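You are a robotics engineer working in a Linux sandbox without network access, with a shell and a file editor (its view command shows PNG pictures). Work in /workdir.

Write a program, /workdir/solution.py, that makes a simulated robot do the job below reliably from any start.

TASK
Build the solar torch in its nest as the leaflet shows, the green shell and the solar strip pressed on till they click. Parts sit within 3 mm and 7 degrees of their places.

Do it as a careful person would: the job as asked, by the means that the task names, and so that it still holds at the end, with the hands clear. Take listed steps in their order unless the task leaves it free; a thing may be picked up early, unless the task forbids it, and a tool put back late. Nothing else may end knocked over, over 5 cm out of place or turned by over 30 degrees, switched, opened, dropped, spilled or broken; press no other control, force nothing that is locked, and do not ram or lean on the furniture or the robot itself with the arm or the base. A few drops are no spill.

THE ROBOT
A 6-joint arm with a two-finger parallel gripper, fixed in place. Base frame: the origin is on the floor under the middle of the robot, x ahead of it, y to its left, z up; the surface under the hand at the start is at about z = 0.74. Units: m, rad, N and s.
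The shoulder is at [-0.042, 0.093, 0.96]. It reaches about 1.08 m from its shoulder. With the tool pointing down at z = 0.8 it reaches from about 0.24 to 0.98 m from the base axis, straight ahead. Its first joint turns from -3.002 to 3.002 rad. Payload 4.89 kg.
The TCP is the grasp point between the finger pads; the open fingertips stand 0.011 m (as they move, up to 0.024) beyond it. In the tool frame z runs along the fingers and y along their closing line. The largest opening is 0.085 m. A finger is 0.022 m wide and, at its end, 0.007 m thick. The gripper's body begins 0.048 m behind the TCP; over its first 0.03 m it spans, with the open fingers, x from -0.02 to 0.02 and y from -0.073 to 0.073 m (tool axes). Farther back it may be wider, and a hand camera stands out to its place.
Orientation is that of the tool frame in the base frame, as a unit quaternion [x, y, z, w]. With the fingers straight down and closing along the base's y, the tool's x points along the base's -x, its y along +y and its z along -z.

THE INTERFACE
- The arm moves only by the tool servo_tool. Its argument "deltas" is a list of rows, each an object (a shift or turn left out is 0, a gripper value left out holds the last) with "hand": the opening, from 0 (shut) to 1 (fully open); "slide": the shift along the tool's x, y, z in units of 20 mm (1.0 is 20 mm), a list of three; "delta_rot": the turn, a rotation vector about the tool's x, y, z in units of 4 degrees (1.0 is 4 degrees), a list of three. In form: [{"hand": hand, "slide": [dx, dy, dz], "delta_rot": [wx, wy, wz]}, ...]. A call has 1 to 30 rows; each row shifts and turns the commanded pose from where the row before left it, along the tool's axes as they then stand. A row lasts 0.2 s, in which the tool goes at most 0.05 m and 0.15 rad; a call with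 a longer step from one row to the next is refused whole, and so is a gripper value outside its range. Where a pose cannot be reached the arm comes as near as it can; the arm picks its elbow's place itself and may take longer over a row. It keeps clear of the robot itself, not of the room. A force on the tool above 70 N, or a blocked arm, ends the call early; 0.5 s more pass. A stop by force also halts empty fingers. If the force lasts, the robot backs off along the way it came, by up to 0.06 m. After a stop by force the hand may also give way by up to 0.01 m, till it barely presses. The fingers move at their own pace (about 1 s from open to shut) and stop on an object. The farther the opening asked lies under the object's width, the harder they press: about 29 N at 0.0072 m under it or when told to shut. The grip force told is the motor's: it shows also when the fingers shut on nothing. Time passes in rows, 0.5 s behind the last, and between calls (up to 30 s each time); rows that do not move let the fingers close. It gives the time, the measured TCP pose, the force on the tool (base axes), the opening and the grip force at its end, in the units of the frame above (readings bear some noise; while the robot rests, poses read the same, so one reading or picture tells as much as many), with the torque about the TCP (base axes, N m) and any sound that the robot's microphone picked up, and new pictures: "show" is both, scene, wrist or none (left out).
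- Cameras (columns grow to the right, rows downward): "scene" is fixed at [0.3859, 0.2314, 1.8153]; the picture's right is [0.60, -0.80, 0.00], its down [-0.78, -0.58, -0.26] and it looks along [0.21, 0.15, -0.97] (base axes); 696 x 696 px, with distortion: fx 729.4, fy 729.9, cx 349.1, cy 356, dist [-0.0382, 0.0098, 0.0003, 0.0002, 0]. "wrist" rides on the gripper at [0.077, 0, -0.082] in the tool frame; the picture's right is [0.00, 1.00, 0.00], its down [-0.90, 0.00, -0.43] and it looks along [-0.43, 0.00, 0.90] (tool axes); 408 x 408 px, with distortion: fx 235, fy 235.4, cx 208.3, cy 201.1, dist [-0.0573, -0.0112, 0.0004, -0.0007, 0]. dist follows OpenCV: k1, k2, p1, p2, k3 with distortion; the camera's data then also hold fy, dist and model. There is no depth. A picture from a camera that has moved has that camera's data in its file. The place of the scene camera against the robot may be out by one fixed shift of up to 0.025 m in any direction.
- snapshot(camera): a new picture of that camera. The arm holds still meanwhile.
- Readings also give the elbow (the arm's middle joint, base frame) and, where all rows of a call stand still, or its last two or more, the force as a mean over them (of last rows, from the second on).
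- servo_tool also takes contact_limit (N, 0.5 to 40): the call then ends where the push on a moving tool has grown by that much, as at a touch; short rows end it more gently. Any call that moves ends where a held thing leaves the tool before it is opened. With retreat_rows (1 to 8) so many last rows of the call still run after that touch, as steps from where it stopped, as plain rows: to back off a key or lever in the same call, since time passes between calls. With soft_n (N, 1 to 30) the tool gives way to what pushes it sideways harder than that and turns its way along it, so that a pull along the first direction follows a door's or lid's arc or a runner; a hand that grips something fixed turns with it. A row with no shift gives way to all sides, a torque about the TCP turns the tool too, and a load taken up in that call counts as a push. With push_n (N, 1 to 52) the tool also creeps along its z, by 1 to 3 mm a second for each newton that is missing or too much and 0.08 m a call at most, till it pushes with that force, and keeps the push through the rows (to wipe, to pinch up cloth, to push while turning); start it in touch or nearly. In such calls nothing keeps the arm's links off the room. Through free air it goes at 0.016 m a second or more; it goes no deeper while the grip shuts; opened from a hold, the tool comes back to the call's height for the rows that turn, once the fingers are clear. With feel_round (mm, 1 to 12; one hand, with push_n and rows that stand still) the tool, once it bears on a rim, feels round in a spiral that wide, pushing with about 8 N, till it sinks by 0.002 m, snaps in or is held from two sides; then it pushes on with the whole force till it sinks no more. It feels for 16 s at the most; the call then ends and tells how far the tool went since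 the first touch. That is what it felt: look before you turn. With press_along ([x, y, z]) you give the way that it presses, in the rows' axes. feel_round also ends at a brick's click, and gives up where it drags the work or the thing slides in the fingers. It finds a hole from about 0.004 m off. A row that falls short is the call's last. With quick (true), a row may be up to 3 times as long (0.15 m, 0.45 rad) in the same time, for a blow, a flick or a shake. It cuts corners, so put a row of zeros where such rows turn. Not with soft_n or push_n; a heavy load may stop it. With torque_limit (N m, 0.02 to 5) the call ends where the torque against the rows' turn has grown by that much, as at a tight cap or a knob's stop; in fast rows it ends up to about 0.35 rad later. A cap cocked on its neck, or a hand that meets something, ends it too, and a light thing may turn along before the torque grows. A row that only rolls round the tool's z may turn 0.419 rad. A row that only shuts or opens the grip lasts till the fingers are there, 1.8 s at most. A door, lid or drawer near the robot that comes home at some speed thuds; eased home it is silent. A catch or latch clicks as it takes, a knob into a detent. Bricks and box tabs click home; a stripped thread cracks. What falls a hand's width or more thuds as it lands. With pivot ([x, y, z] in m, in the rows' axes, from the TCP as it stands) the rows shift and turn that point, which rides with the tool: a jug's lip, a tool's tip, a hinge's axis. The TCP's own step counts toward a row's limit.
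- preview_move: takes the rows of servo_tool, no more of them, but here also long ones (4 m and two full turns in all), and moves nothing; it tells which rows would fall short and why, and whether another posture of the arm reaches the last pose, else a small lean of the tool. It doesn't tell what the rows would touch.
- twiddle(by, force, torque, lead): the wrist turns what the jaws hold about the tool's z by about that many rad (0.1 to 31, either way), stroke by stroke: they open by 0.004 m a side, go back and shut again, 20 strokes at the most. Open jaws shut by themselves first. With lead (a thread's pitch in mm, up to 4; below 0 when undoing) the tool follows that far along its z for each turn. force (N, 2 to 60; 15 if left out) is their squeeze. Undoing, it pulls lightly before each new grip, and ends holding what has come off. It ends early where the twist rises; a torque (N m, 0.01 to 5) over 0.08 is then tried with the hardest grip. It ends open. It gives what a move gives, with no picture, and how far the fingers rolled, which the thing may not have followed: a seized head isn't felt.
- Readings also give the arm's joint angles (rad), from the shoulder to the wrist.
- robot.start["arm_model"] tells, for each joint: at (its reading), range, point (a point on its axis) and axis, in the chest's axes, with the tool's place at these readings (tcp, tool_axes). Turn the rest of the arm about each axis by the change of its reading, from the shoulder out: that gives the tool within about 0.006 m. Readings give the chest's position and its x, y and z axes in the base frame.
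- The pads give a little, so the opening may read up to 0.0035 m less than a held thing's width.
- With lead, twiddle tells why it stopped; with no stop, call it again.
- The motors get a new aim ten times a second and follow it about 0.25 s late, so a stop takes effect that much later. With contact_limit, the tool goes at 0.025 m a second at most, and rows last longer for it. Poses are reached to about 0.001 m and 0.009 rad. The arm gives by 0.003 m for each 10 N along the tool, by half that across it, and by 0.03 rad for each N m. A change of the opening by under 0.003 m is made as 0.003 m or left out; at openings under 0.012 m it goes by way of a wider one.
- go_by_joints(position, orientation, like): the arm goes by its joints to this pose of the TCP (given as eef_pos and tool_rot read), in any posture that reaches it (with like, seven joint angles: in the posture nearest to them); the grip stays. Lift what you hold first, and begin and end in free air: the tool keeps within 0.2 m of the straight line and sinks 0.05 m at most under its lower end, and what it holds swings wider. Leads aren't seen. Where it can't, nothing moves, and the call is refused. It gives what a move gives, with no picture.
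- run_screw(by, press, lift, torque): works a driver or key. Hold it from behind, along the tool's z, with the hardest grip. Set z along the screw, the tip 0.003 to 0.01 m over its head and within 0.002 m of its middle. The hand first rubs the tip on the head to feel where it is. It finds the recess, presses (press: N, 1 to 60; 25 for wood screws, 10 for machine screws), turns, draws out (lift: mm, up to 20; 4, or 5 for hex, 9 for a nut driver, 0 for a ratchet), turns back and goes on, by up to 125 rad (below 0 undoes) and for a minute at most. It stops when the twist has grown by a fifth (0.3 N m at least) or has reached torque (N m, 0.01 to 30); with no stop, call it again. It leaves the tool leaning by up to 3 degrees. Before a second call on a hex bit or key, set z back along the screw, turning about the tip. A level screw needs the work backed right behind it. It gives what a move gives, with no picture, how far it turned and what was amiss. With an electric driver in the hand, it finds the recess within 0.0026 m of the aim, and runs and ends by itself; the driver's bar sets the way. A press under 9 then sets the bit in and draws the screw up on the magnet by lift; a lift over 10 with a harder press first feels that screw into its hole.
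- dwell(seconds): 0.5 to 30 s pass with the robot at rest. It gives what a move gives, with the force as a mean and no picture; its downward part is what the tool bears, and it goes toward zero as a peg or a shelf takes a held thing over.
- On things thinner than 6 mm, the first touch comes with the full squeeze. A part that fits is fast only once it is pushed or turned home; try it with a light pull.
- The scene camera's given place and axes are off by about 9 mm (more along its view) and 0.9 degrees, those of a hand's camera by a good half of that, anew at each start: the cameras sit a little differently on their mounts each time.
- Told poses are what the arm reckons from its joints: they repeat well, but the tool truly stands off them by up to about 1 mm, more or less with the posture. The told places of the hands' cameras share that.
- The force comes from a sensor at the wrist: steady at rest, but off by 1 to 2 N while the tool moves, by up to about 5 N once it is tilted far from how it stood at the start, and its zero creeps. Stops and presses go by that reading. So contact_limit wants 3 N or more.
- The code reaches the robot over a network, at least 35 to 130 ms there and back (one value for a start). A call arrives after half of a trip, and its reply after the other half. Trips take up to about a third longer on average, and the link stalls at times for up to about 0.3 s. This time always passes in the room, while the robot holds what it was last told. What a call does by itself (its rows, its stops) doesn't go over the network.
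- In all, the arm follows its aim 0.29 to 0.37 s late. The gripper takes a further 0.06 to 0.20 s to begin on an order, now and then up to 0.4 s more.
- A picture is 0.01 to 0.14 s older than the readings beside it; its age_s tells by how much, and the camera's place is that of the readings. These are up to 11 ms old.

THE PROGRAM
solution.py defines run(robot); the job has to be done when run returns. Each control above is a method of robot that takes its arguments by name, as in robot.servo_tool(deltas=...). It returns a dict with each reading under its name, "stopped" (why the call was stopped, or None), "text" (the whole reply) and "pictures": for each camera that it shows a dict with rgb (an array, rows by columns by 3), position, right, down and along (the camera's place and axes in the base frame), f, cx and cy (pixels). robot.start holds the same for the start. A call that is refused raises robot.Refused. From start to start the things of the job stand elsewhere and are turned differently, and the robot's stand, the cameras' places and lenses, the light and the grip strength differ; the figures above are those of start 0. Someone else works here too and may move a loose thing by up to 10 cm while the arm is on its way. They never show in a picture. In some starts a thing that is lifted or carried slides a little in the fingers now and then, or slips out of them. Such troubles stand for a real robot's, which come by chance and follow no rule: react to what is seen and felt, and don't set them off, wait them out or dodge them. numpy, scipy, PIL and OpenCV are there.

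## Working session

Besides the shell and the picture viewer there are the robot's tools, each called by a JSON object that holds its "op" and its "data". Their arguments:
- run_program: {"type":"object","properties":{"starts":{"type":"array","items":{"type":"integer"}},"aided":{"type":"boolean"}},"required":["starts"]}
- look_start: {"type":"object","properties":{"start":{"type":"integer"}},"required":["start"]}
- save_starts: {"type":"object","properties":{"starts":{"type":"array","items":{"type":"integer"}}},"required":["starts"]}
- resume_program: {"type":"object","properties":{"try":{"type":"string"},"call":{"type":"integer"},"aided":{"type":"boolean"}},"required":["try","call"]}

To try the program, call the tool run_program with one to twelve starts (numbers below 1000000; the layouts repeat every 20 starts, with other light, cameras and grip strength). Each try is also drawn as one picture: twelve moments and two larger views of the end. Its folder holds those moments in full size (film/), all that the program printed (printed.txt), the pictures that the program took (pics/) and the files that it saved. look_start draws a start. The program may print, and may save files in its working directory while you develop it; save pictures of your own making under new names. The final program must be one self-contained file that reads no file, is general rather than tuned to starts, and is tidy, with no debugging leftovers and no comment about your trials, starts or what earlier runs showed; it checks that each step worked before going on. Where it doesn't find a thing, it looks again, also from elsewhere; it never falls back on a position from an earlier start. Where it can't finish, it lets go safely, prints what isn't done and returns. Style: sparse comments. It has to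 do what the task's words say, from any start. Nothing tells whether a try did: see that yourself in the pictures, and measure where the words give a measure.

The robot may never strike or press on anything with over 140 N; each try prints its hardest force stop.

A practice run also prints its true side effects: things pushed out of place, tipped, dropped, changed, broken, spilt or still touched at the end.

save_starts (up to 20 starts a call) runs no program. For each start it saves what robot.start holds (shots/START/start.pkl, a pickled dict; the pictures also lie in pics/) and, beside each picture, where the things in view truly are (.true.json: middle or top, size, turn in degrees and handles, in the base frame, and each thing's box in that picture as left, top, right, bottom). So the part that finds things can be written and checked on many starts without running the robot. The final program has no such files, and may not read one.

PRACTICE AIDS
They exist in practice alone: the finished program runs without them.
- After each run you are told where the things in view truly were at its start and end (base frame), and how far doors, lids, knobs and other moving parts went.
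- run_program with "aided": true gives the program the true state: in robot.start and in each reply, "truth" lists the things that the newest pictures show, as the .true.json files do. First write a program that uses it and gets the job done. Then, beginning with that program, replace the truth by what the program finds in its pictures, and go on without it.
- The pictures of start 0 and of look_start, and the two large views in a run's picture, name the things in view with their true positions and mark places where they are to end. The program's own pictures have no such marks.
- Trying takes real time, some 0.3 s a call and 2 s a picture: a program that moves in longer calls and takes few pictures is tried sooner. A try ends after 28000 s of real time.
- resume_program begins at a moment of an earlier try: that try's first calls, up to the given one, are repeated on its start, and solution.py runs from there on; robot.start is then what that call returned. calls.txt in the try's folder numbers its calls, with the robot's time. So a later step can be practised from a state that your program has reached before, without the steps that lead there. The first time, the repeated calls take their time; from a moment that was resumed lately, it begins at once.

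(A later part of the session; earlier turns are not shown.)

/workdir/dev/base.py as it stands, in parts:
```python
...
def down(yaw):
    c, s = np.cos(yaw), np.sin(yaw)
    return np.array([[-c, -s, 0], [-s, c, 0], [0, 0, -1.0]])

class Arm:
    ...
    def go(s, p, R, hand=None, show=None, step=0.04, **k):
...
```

{"op": "run_program", "data": {"starts": [0], "aided": true}}

```text
start 0: the program ran to its end; ended at 47 s after 36 calls; force stops 0; side effects: none; picture: runs/002_start0/film.png
truly, at the start (base frame, m): lower shell middle [0.568, 0.514, 0.75], turned -34.0 degrees; charging pin block middle [0.792, 0.212, 0.751], turned 149.0 degrees; torch battery middle [0.726, 0.336, 0.751], turned 118.0 degrees; circuit board middle [0.721, 0.454, 0.747], turned 61.0 degrees; switch block middle [0.661, 0.409, 0.75], turned -132.0 degrees; lamp cup middle [0.743, 0.173, 0.771], turned -135.0 degrees; round lens middle [0.699, 0.218, 0.771], turned -45.0 degrees; upper shell middle [0.506, 0.736, 0.754], turned 87.0 degrees; solar strip middle [0.818, 0.103, 0.76], turned -45.0 degrees
truly, at the end (base frame, m): lower shell middle [0.568, 0.514, 0.75], turned -34.0 degrees; charging pin block middle [0.792, 0.212, 0.751], turned 149.0 degrees; torch battery middle [0.726, 0.336, 0.751], turned 118.0 degrees; circuit board middle [0.721, 0.454, 0.747], turned 61.0 degrees; switch block middle [0.661, 0.409, 0.75], turned -132.0 degrees; lamp cup middle [0.743, 0.173, 0.771], turned -135.0 degrees; round lens middle [0.699, 0.218, 0.771], turned -45.0 degrees; upper shell middle [0.506, 0.736, 0.754], turned 87.0 degrees; solar strip middle [0.818, 0.103, 0.76], turned -45.0 degrees; leaflet middle [0.867, 0.519, 0.873], turned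 -44.0 degrees
7 circuit board [0.7451 0.4781 0.7798] time: 34.0
eef_pos: [0.7456, 0.4195, 0.8495]
tool_rot: [-0.377, 0.9, -0.082, -0.203]
ft_force: [0.5, -0.4, 0.0]
moment: [0.08, 0.04, -0.03]
finger_gap: 0.0853
finger_force: 0.1
joint angles: [0.428, 1.379, 0.0, 0.019, 0.981, 1.721, -0.335]
elbow: [0.437, 0.1789, 1.0411]
out of reach, approached as far as the arm can: row 1 (row 1: joint 3 at its end (1 is at the shoulder); short by 0.022 m and 0.0 rad)
joints allow a turn about the tool's z of: [3.316, -2.618]
chest position: [0.0001, -0.0001, 0.9599]
chest axes: [[1.0, 0.0, 0.0], [0.0, 1.0, 0.0], [0.0, 0.0, 1.0]]
8 switch block [0.6851 0.4331 0.7828] time: 37.3
eef_pos: [0.6855, 0.4336, 0.7824]
tool_rot: [-0.373, 0.901, -0.083, -0.206]
ft_force: [0.4, 0.2, 0.4]
moment: [0.02, 0.0, 0.0]
finger_gap: 0.0853
finger_force: 0.1
joint angles: [0.471, 1.129, 0.0, 0.696, 1.395, 1.7, -0.286]
elbow: [0.3989, 0.18, 1.141]
joints allow a turn about the tool's z of: [3.316, -2.618]
chest position: [0.0001, -0.0001, 0.9599]
chest axes: [[1.0, 0.0, 0.0], [0.0, 1.0, 0.0], [0.0, 0.0, 1.0]]
9 round lens [0.7076 0.2266 0.8243] time: 41.1
eef_pos: [0.708, 0.2264, 0.8248]
tool_rot: [-0.382, 0.924, -0.001, -0.001]
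ft_force: [0.1, 0.1, 0.1]
moment: [-0.01, 0.02, 0.03]
finger_gap: 0.0853
finger_force: 0.0
joint angles: [0.141, 0.649, 0.0, 1.552, 2.201, 1.574, -0.642]
elbow: [0.3141, 0.043, 1.298]
joints allow a turn about the tool's z of: [3.665, -2.269]
chest position: [0.0001, -0.0001, 0.9599]
chest axes: [[1.0, 0.0, 0.0], [0.0, 1.0, 0.0], [0.0, 0.0, 1.0]]
10 lamp cup [0.7516 0.1816 0.8243] time: 44.0
eef_pos: [0.7508, 0.1814, 0.8241]
tool_rot: [-0.385, 0.923, 0.0, 0.0]
ft_force: [-0.2, 0.1, -0.4]
moment: [-0.01, -0.02, 0.03]
finger_gap: 0.0853
finger_force: 0.0
joint angles: [0.068, 0.705, 0.0, 1.454, 2.159, 1.571, -0.723]
elbow: [0.3339, 0.0257, 1.2838]
joints allow a turn about the tool's z of: [3.665, -2.269]
chest position: [0.0002, -0.0001, 0.9599]
chest axes: [[1.0, 0.0, -0.0001], [0.0, 1.0, 0.0], [0.0001, 0.0, 1.0]]
11 solar strip [0.8266 0.1116 0.8133] time: 47.4
eef_pos: [0.8269, 0.1116, 0.8136]
tool_rot: [-0.381, 0.925, -0.002, 0.0]
ft_force: [-0.3, 0.2, -0.4]
moment: [-0.04, -0.03, 0.03]
finger_gap: 0.0853
finger_force: 0.0
joint angles: [-0.028, 0.846, 0.0, 1.218, 2.066, 1.574, -0.81]
elbow: [0.378, -0.002, 1.2419]
joints allow a turn about the tool's z of: [3.84, -2.094]
chest position: [0.0001, -0.0001, 0.9599]
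chest axes: [[1.0, 0.0, 0.0], [0.0, 1.0, 0.0], [0.0, 0.0, 1.0]]
```

```bash
cd /workdir; ls -R runs/002_start0 | head -70; cat runs/002_start0/calls.txt | head; head -c 3000 runs/002_start0/printed.txt; grep -n "out of reach" runs/002_start0/printed.txt; cat > dev/mont.py <<'EOF'
import sys,cv2,numpy as np
def mont(ims,out,cols=3,size=None,labels=None):
    if size: ims=[cv2.resize(i,(size,int(size*i.shape[0]/i.shape[1])),interpolation=cv2.INTER_CUBIC) for i in ims]
    ims=[i.copy() for i in ims]
    if labels:
        for i,l in zip(ims,labels): cv2.putText(i,str(l),(4,16),cv2.FONT_HERSHEY_SIMPLEX,.5,(0,255,255),1)
    H=max(i.shape[0] for i in ims);W=max(i.shape[1] for i in ims)
    ims=[cv2.copyMakeBorder(i,0,H-i.shape[0],0,W-i.shape[1],cv2.BORDER_CONSTANT) for i in ims]
    while len(ims)%cols: ims.append(np.zeros_like(ims[0]))
    cv2.imwrite(out,np.vstack([np.hstack(ims[i:i+cols]) for i in range(0,len(ims),cols)]))
if __name__=='__main__':
    f=sys.argv[4:]
    mont([cv2.imread(x) for x in f],sys.argv[1],int(sys.argv[2]),int(sys.argv[3]),[x.split('/')[-1] for x in f])
EOF
python3 dev/mont.py pics/a.png 3 612 $(ls runs/002_start0/pics/*wrist.png | sed -n 1,6p);python3 dev/mont.py pics/b.png 3 612 $(ls runs/002_start0/pics/*wrist.png | sed -n 7,13p)
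```

```text
runs/002_start0:
calls.txt
film
film.png
log.pkl
pics
printed.txt
solution.py

runs/002_start0/film:
00_0s.png
01_5s.png
02_5s.png
03_13s.png
04_19s.png
05_26s.png
06_26s.png
07_32s.png
08_37s.png
09_43s.png
10_43s.png
11_47s.png

runs/002_start0/pics:
000_scene.json
000_scene.png
000_wrist.json
000_wrist.png
003_wrist.json
003_wrist.png
007_wrist.json
007_wrist.png
011_wrist.json
011_wrist.png
014_wrist.json
014_wrist.png
018_wrist.json
018_wrist.png
022_wrist.json
022_wrist.png
025_wrist.json
025_wrist.png
029_wrist.json
029_wrist.png
032_wrist.json
032_wrist.png
036_wrist.json
036_wrist.png
040_wrist.json
040_wrist.png
043_wrist.json
043_wrist.png
1 1.5 s servo_tool
2 4.4 s servo_tool
3 5.3 s servo_tool
4 6.2 s servo_tool
5 7.7 s servo_tool
6 8.6 s servo_tool
7 9.6 s servo_tool
8 12.7 s servo_tool
9 13.6 s servo_tool
10 14.5 s servo_tool
[{'name': 'lower shell', 'centre': [0.568, 0.514, 0.75], 'size': [0.168, 0.056, 0.031], 'yaw': -34.0, 'tilt': 5, 'foot_top_z': [0.727, 0.773]}, {'name': 'charging pin block', 'centre': [0.792, 0.212, 0.751], 'size': [0.022, 0.026, 0.021], 'yaw': 149.0, 'tilt': 0, 'foot_top_z': [0.74, 0.761]}, {'name': 'torch battery', 'centre': [0.726, 0.336, 0.751], 'size': [0.045, 0.026, 0.022], 'yaw': 118.0, 'tilt': 0, 'foot_top_z': [0.74, 0.762]}, {'name': 'circuit board', 'centre': [0.721, 0.454, 0.747], 'size': [0.027, 0.026, 0.014], 'yaw': 61.0, 'tilt': 0, 'foot_top_z': [0.74, 0.754]}, {'name': 'switch block', 'centre': [0.661, 0.409, 0.75], 'size': [0.014, 0.012, 0.02], 'yaw': -132.0, 'tilt': 0, 'foot_top_z': [0.74, 0.759]}, {'name': 'lamp cup', 'centre': [0.743, 0.173, 0.771], 'size': [0.045, 0.045, 0.028], 'yaw': -135.0, 'tilt': 90, 'foot_top_z': [0.748, 0.793]}, {'name': 'round lens', 'centre': [0.699, 0.218, 0.771], 'size': [0.045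, 0.045, 0.002], 'yaw': -45.0, 'tilt': 90, 'foot_top_z': [0.748, 0.793]}, {'name': 'upper shell', 'centre': [0.506, 0.736, 0.754], 'size': [0.168, 0.056, 0.028], 'yaw': 87.0, 'tilt': 0, 'foot_top_z': [0.74, 0.768]}, {'name': 'solar strip', 'centre': [0.818, 0.103, 0.76], 'size': [0.088, 0.025, 0.003], 'yaw': -45.0, 'tilt': 0, 'foot_top_z': [0.758, 0.761]}]
0 nest [0.6431 0.3941 0.8528] time: 5.3
eef_pos: [0.6432, 0.394, 0.8533]
tool_rot: [-0.372, 0.901, -0.087, -0.204]
ft_force: [-0.1, 0.2, 0.4]
moment: [0.01, -0.07, 0.03]
finger_gap: 0.0853
finger_force: 0.1
joint angles: [0.452, 0.887, 0.0, 0.984, 1.447, 1.716, -0.3]
elbow: [0.353, 0.15, 1.2279]
joints allow a turn about the tool's z of: [3.316, -2.618]
chest position: [0.0001, -0.0001, 0.9599]
chest axes: [[1.0, 0.0, 0.0], [0.0, 1.0, 0.0], [0.0, 0.0, 1.0]]
1 nest [0.6246 0.3756 0.8223] time: 8.6
eef_pos: [0.6245, 0.3755, 0.8222]
tool_rot: [-0.385, 0.923, 0.001, 0.0]
ft_force: [0.0, -0.1, 0.0]
moment: [0.02, 0.01, 0.01]
finger_gap: 0.0853
finger_force: 0.0
joint angles: [0.387, 0.637, 0.0, 1.585, 2.222, 1.569, -0.403]
elbow: [0.2911, 0.102, 1.3021]
joints allow a turn about the tool's z of: [3.316, -2.618]
chest position: [0.0002, -0.0001, 0.9599]
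chest axes: [[1.0, 0.0, -0.0001], [0.0, 1.0, 0.0], [0.0001, 0.0, 1.0]]
2 nest [0.6124 0.3766 0.8584] time: 13.6
eef_pos: [0.6125, 0.3767, 0.8584]
tool_rot: [0.383, 0.924, -0.002, -0.001]
ft_force: [0.3, 0.0, -0.4]
moment: [0.0, 0.04, 0.01]
finger_gap: 0.0853
finger_force: 0.1
joint angles: [0.398, 0.571, 0.0, 1.587, 2.154, 1.573, 1.183]
elbow: [0.2689, 0.095, 1.318]
joints allow a turn about the tool's z of: [1.745, -4.189]
chest position: [0.0001, -0.0001, 0.9599]
chest axes: [[1.0, 0.0, 0.0], [0.0, 1.0, 0.0], [0.0, 0.0, 1.0]]
3 lower shell [0.5921 0.5381 0.8128] time: 18.6
eef_pos: [0.5927, 0.538, 0.8134]
tool_rot: [-0.373, 0.901, -0.084, -0.204]
ft_force: [0.1, 0.3, 0.1]
moment: [-0.02, -0.03, 0.02]
finger_gap: 0.0853
finger_force: 0.1
joint angles: [0.634, 1.091, 0.0, 0.691, 1.342, 1.634, -0.138]
elbow: [0.36, 0.2291, 1.1571]
59:out of reach, approached as far as the arm can: row 1 (row 1: joint 3 at its end (1 is at the shoulder); short by 0.035 m and 0.0 rad)
96:out of reach, approached as far as the arm can: row 1 (row 1: joint 3 at its end (1 is at the shoulder); short by 0.022 m and 0.0 rad)
```

View /workdir/pics/a.png

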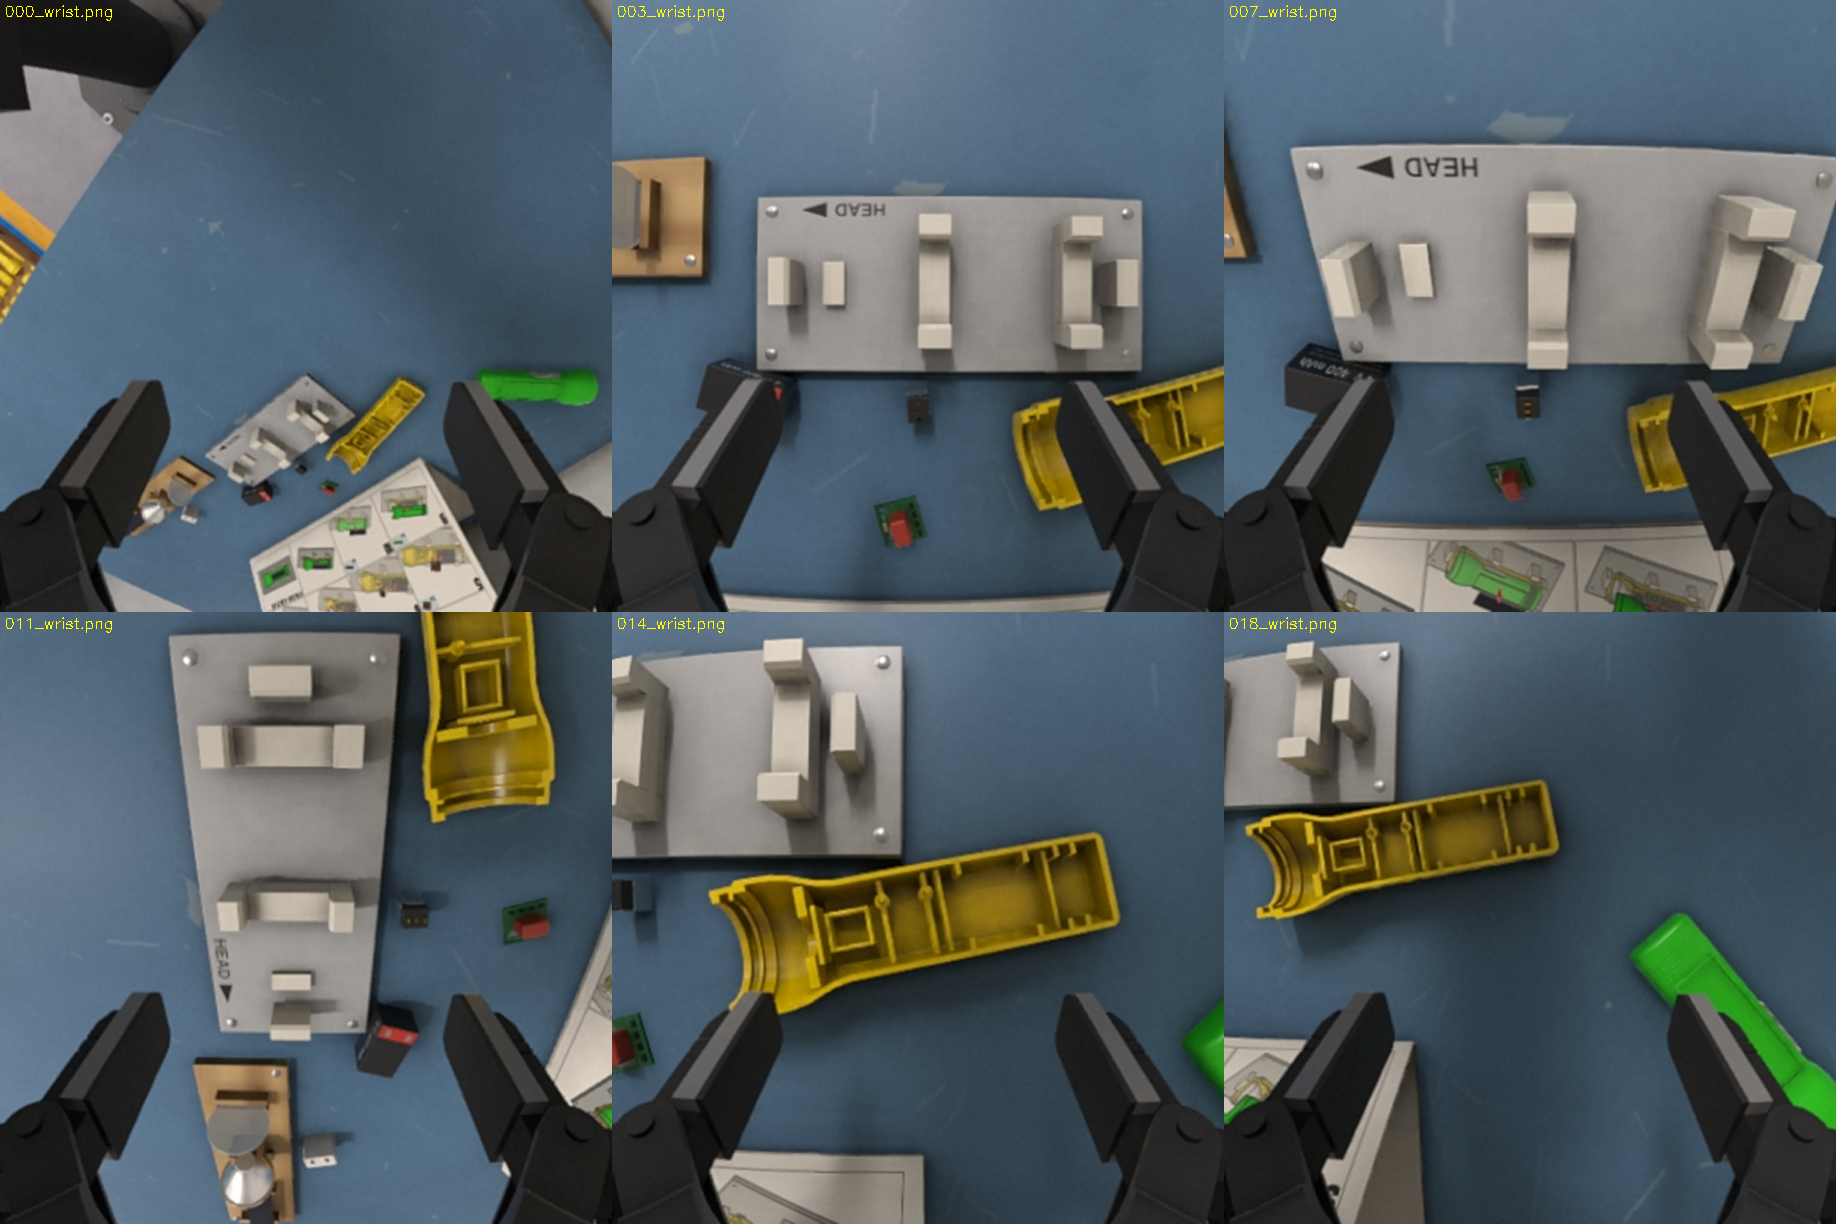

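View /workdir/pics/b.png

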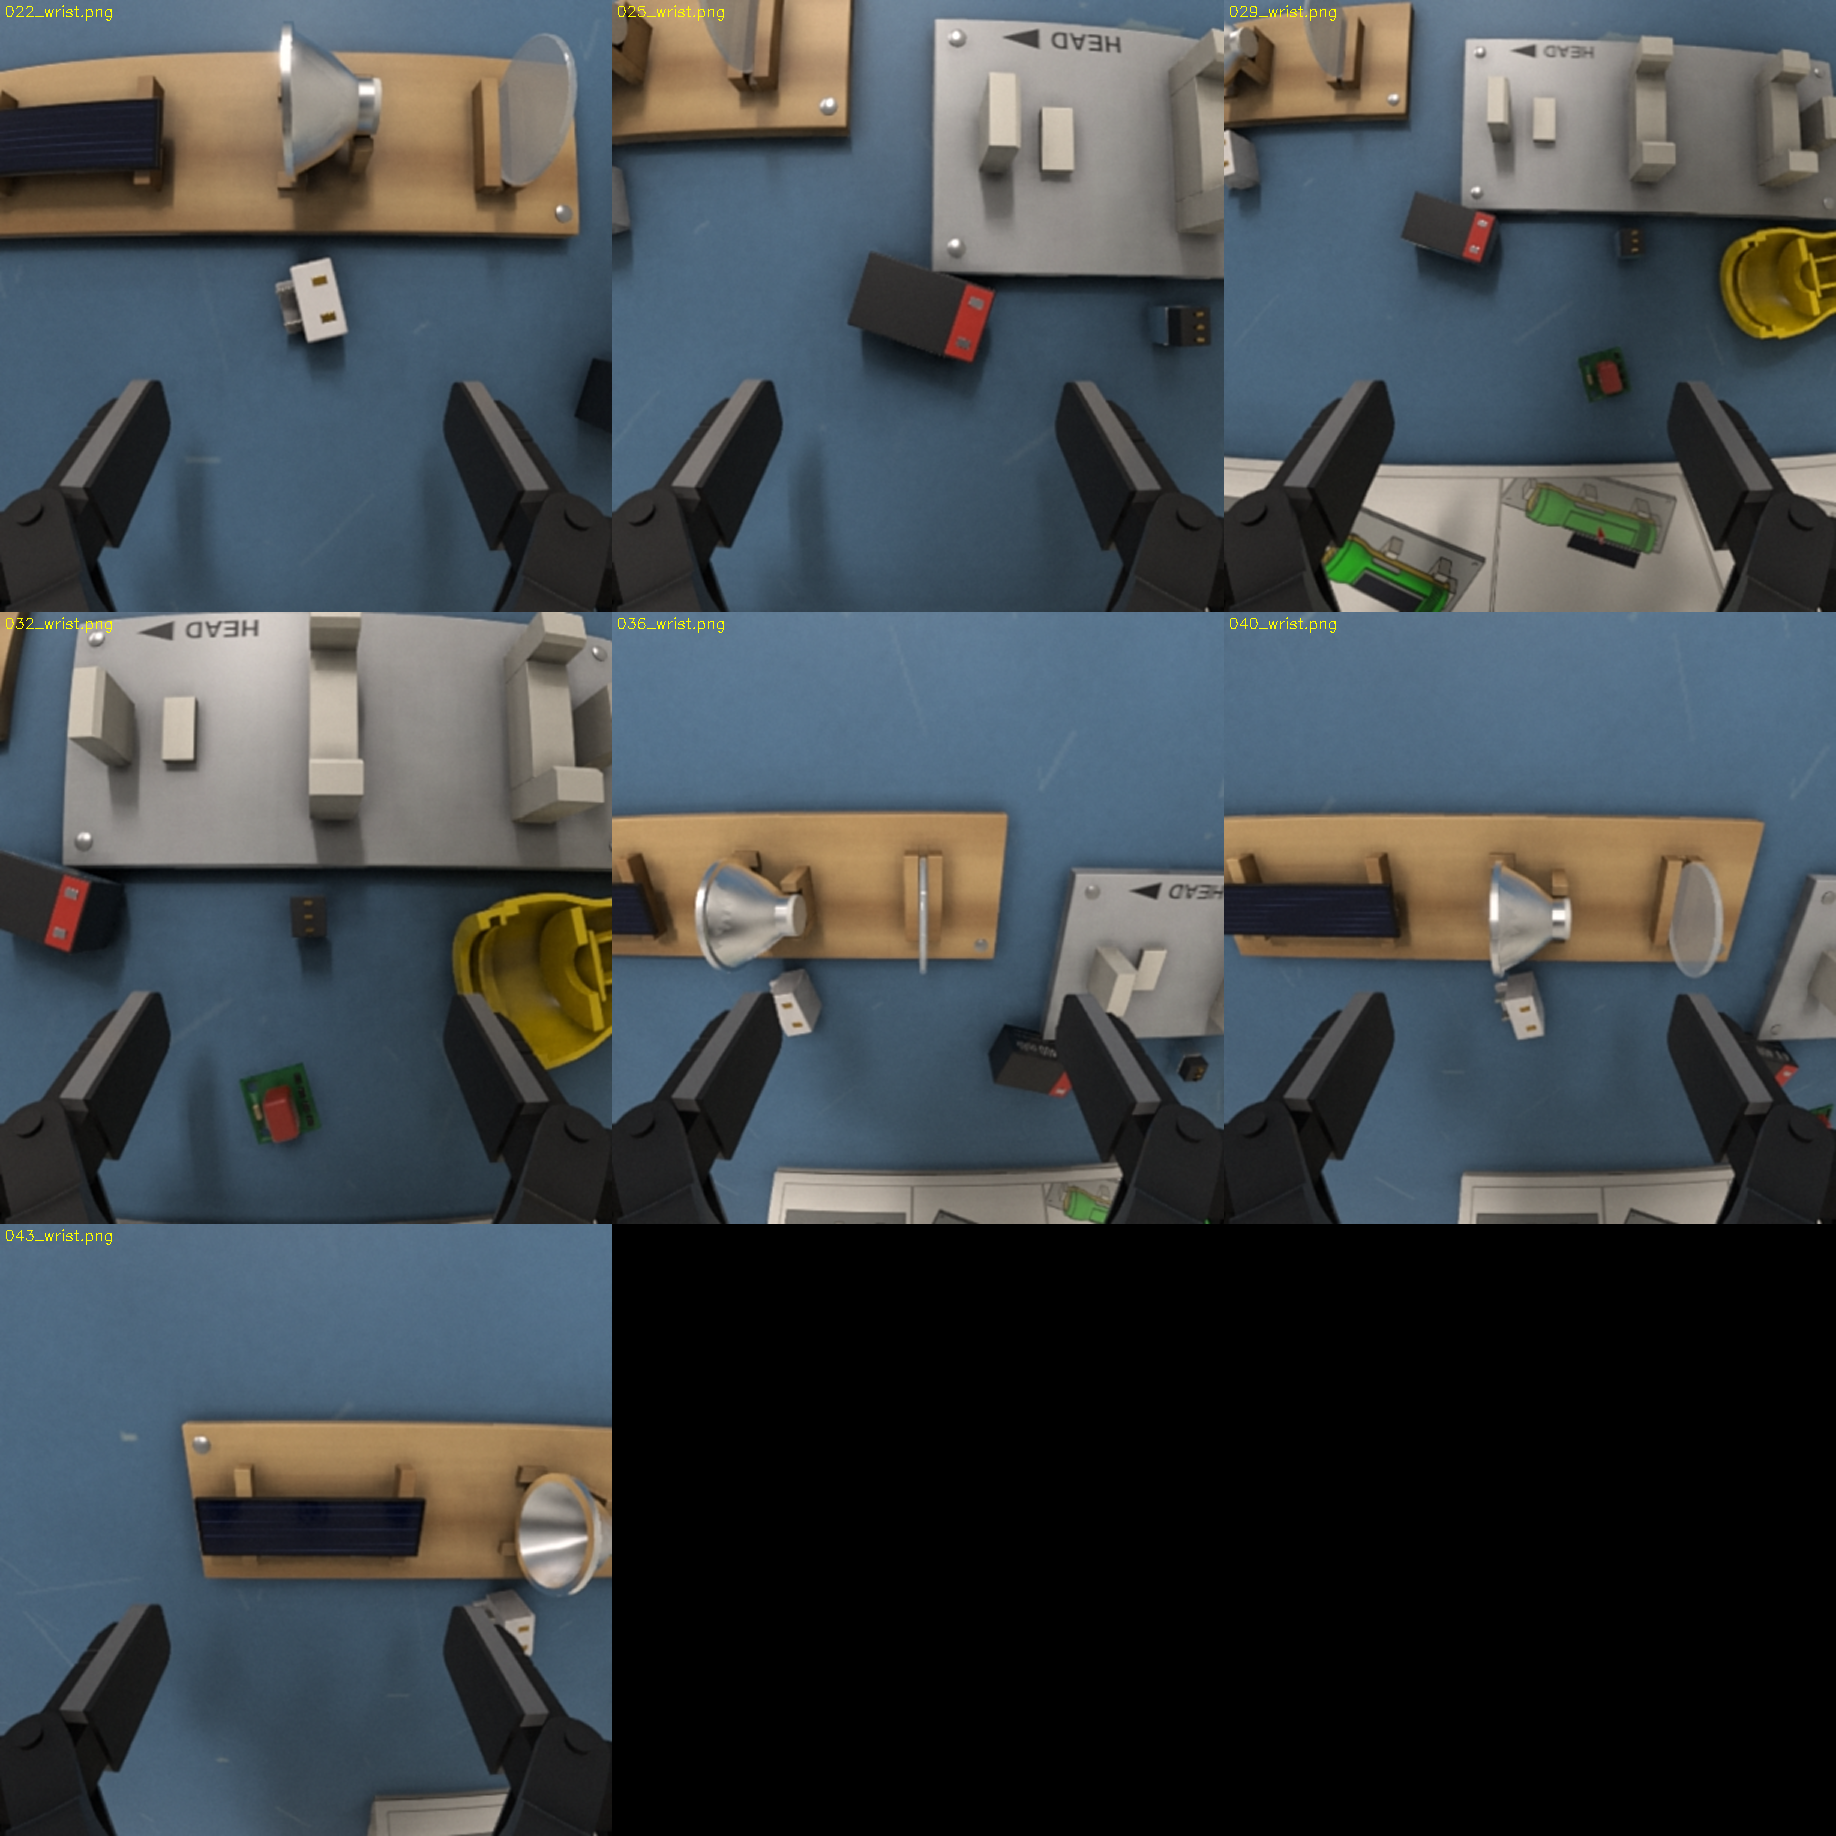

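View /workdir/runs/002_start0/film.png

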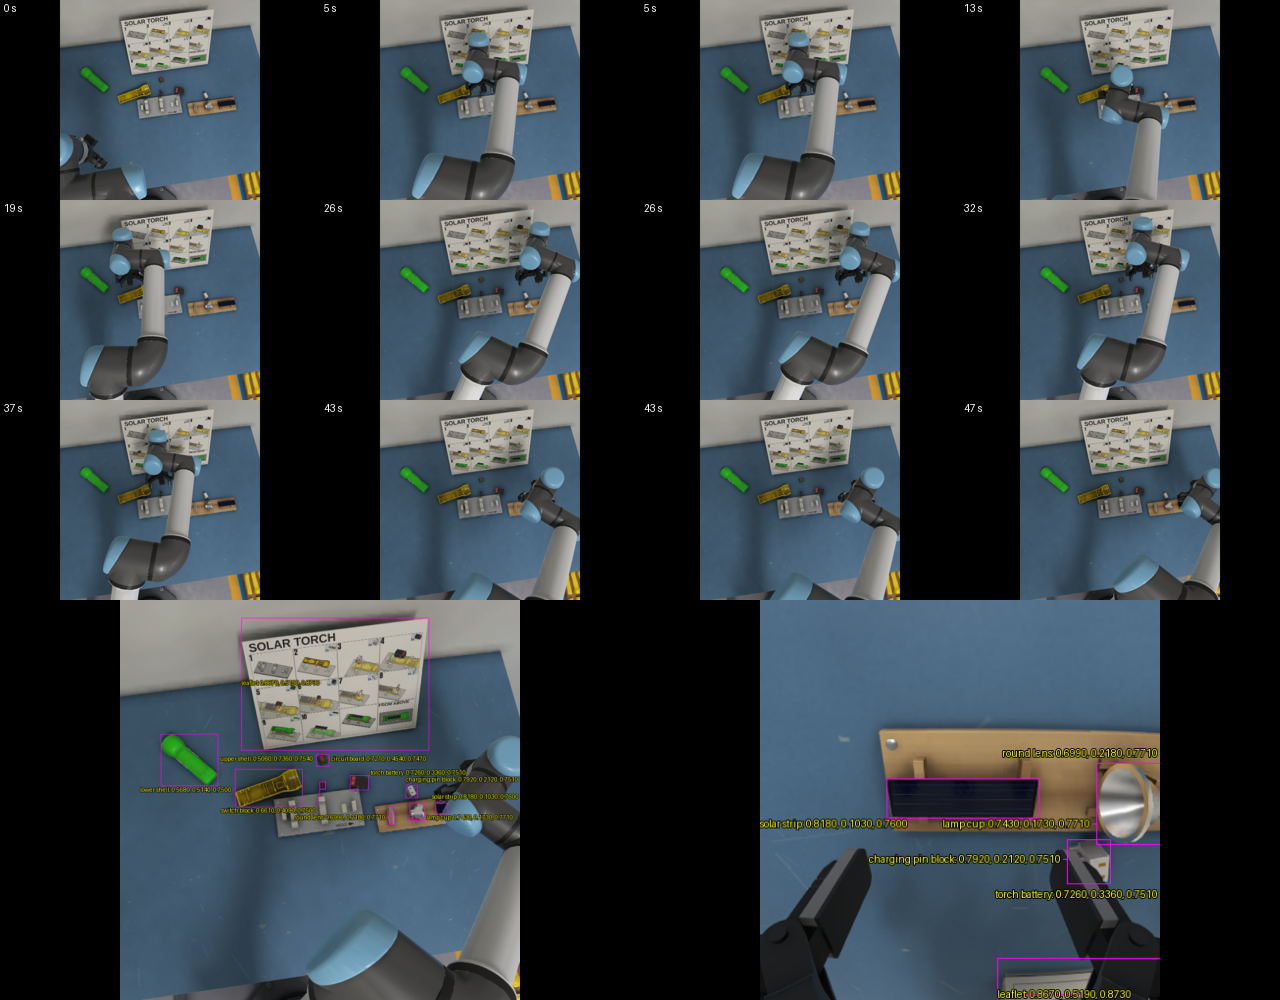

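```bash
cd /workdir; grep -h -o '{"name": "leaflet[^}]*}' shots/*/pics/*.true.json | head -4; cat > dev/cam.py <<'EOF'
import numpy as np, cv2
def KD(c): return np.array([[c['f'],0,c['cx']],[0,c['fy'],c['cy']],[0,0,1.]]), np.array(c['dist'],float)
def RC(c):
    R=np.array([c['right'],c['down'],c['along']],float); u,_,v=np.linalg.svd(R); return u@v
def ray(c,uv):
    K,D=KD(c); x=cv2.undistortPoints(np.array(uv,float).reshape(-1,1,2),K,D).reshape(-1,2)
    return np.c_[x,np.ones(len(x))]@RC(c)
def onz(c,uv,z):
    d=ray(c,uv); p=np.array(c['position']); return p+d*((z-p[2])/d[:,2])[:,None]
def proj(c,X):
    K,D=KD(c); x=(np.array(X,float).reshape(-1,3)-np.array(c['position']))@RC(c).T
    return cv2.projectPoints(x,np.zeros(3),np.zeros(3),K,D)[0].reshape(-1,2)
EOF
python3 -c "
import sys; sys.path.insert(0,'dev')
from cam import *; import pickle
c=pickle.load(open('shots/0/start.pkl','rb'))['pictures']['scene']
print(onz(c,[[250,260],[515,222]],0.742))
for z in (0.98,1.0,1.02): print(onz(c,[[212,73],[536,33]],z))
print(onz(c,[[268,347],[415,328],[426,392],[276,413]],0.746))
print(onz(c,[[443,358],[604,337],[614,382],[451,405]],0.746))
"
```

```text
{"name": "leaflet", "centre": [0.749, 0.465, 0.873], "size": [0.42, 0.193, 0.265], "yaw": -44.0, "tilt": 0, "foot_top_z": [0.74, 1.005], "box": [256, 109, 551, 365]}
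{"name": "leaflet", "centre": [0.749, 0.465, 0.873], "size": [0.42, 0.193, 0.265], "yaw": -44.0, "tilt": 0, "foot_top_z": [0.74, 1.005], "box": [266, 104, 449, 431]}
{"name": "leaflet", "centre": [0.823, 0.475, 0.873], "size": [0.42, 0.193, 0.265], "yaw": -46.0, "tilt": 0, "foot_top_z": [0.74, 1.005], "box": [321, 53, 586, 284]}
{"name": "leaflet", "centre": [0.823, 0.475, 0.873], "size": [0.42, 0.193, 0.265], "yaw": -46.0, "tilt": 0, "foot_top_z": [0.74, 1.005], "box": [198, 197, 454, 443]}
[[0.64642467 0.62063044 0.742     ]
 [0.95171384 0.32065345 0.742     ]]
[[0.76694399 0.74277495 0.98      ]
 [1.07858052 0.43105513 0.98      ]]
[[0.75782046 0.73053085 1.        ]
 [1.06199533 0.42627468 1.        ]]
[[0.74869694 0.71828675 1.02      ]
 [1.04541014 0.42149424 1.02      ]]
[[0.55094111 0.50825855 0.746     ]
 [0.70924905 0.34625882 0.746     ]
 [0.6374148  0.27510099 0.746     ]
 [0.47814243 0.43560654 0.746     ]]
[[0.69586568 0.28469604 0.746     ]
 [0.87108358 0.10518584 0.746     ]
 [0.81966345 0.05584317 0.746     ]
 [0.64350697 0.23376805 0.746     ]]
```

```bash
cd /workdir; cat dev/base.py > solution.py; cat >> solution.py <<'EOF'

CAM = np.array([0.077, 0, -0.082]); ALONG = np.array([-0.432, 0, 0.902])
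def run(robot):
    a = Arm(robot)
    h = np.radians(46)
    f = np.array([np.cos(h), np.sin(h), 0]); r = np.array([np.sin(h), -np.cos(h), 0])
    mid = np.array([0.867, 0.519, 0.74]) - f * 0.0965
    up = f * 0.45 + np.array([0, 0, 0.892])
    R = down(h) @ Rot.from_rotvec([0, np.radians(-35), 0]).as_matrix()
    print(R @ ALONG)
    log = []
    a.go([0.55, 0.35, 1.0], R)
    for u, v in [(0.05, 0.205), (0.15, 0.205), (0.15, 0.125), (0.05, 0.125), (-0.05, 0.125), (-0.15, 0.125), (-0.15, 0.06), (-0.05, 0.06), (0.05, 0.06), (0.15, 0.06)]:
        c = mid + r * u + up * v
        p = c - R @ (CAM + 0.14 * ALONG)
        res = a.go(p, R, show='wrist', contact_limit=5) if not log else a.go(p, R, show='wrist')
        print(np.round(p, 3), res['eef_pos'], res['stopped'], res['ft_force'])
        log.append(res)
    pickle.dump(log, open('log.pkl', 'wb'))
EOF
```

```text
(no output)
```

{"op": "run_program", "data": {"starts": [0], "aided": true}}

```text
start 0: the program ran to its end; ended at 30 s after 11 calls; force stops 0; side effects: none; picture: runs/003_start0/film.png
truly, at the start (base frame, m): lower shell middle [0.568, 0.514, 0.75], turned -34.0 degrees; charging pin block middle [0.792, 0.212, 0.751], turned 149.0 degrees; torch battery middle [0.726, 0.336, 0.751], turned 118.0 degrees; circuit board middle [0.721, 0.454, 0.747], turned 61.0 degrees; switch block middle [0.661, 0.409, 0.75], turned -132.0 degrees; lamp cup middle [0.743, 0.173, 0.771], turned -135.0 degrees; round lens middle [0.699, 0.218, 0.771], turned -45.0 degrees; upper shell middle [0.506, 0.736, 0.754], turned 87.0 degrees; solar strip middle [0.818, 0.103, 0.76], turned -45.0 degrees
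truly, at the end (base frame, m): lower shell middle [0.568, 0.514, 0.75], turned -34.0 degrees; torch battery middle [0.726, 0.336, 0.751], turned 118.0 degrees; circuit board middle [0.721, 0.454, 0.747], turned 61.0 degrees; switch block middle [0.661, 0.409, 0.75], turned -132.0 degrees; lamp cup middle [0.743, 0.173, 0.771], turned -135.0 degrees; round lens middle [0.699, 0.218, 0.771], turned -45.0 degrees; upper shell middle [0.506, 0.736, 0.754], turned 87.0 degrees; solar strip middle [0.818, 0.103, 0.76], turned -45.0 degrees; leaflet middle [0.867, 0.519, 0.873], turned -44.0 degrees
[ 0.6052139   0.62671734 -0.49109012]
[0.892 0.473 0.969] [0.8921, 0.4719, 0.9683] None [-0.2, 0.3, -0.4]
[0.964 0.403 0.969] [0.9633, 0.4027, 0.9691] None [-0.4, 0.6, -0.4]
[0.939 0.377 0.897] [0.9393, 0.3775, 0.8974] None [-0.1, 0.4, -0.4]
[0.867 0.447 0.897] [0.8664, 0.4471, 0.8974] None [-0.2, 0.5, -0.6]
[0.795 0.516 0.897] [0.7944, 0.5158, 0.8971] None [0.0, 0.4, -0.4]
[0.723 0.586 0.897] [0.7227, 0.5851, 0.8966] None [0.3, 0.4, -0.7]
[0.703 0.565 0.839] [0.7027, 0.5647, 0.8406] None [-0.2, 0.7, -0.3]
[0.775 0.495 0.839] [0.7751, 0.4952, 0.8382] None [-0.6, 0.2, -0.3]
[0.846 0.426 0.839] [0.8458, 0.426, 0.8391] None [-0.4, 0.3, -0.6]
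[0.918 0.356 0.839] [0.9179, 0.3572, 0.8392] None [-0.1, 0.3, -0.9]
```

```bash
cd /workdir; python3 -c "
import sys; sys.path.insert(0,'dev')
from mont import *; import pickle
L=pickle.load(open('runs/003_start0/log.pkl','rb'))
ims=[cv2.rotate(r['pictures']['wrist']['rgb'][90:320,80:330,::-1],cv2.ROTATE_180) for r in L]
mont([ims[i] for i in (0,1,5,4,3,2)],'pics/a.png',3,650)
mont([ims[i] for i in (6,7,8,9)],'pics/b.png',2,650)
"
```

```text
(no output)
```

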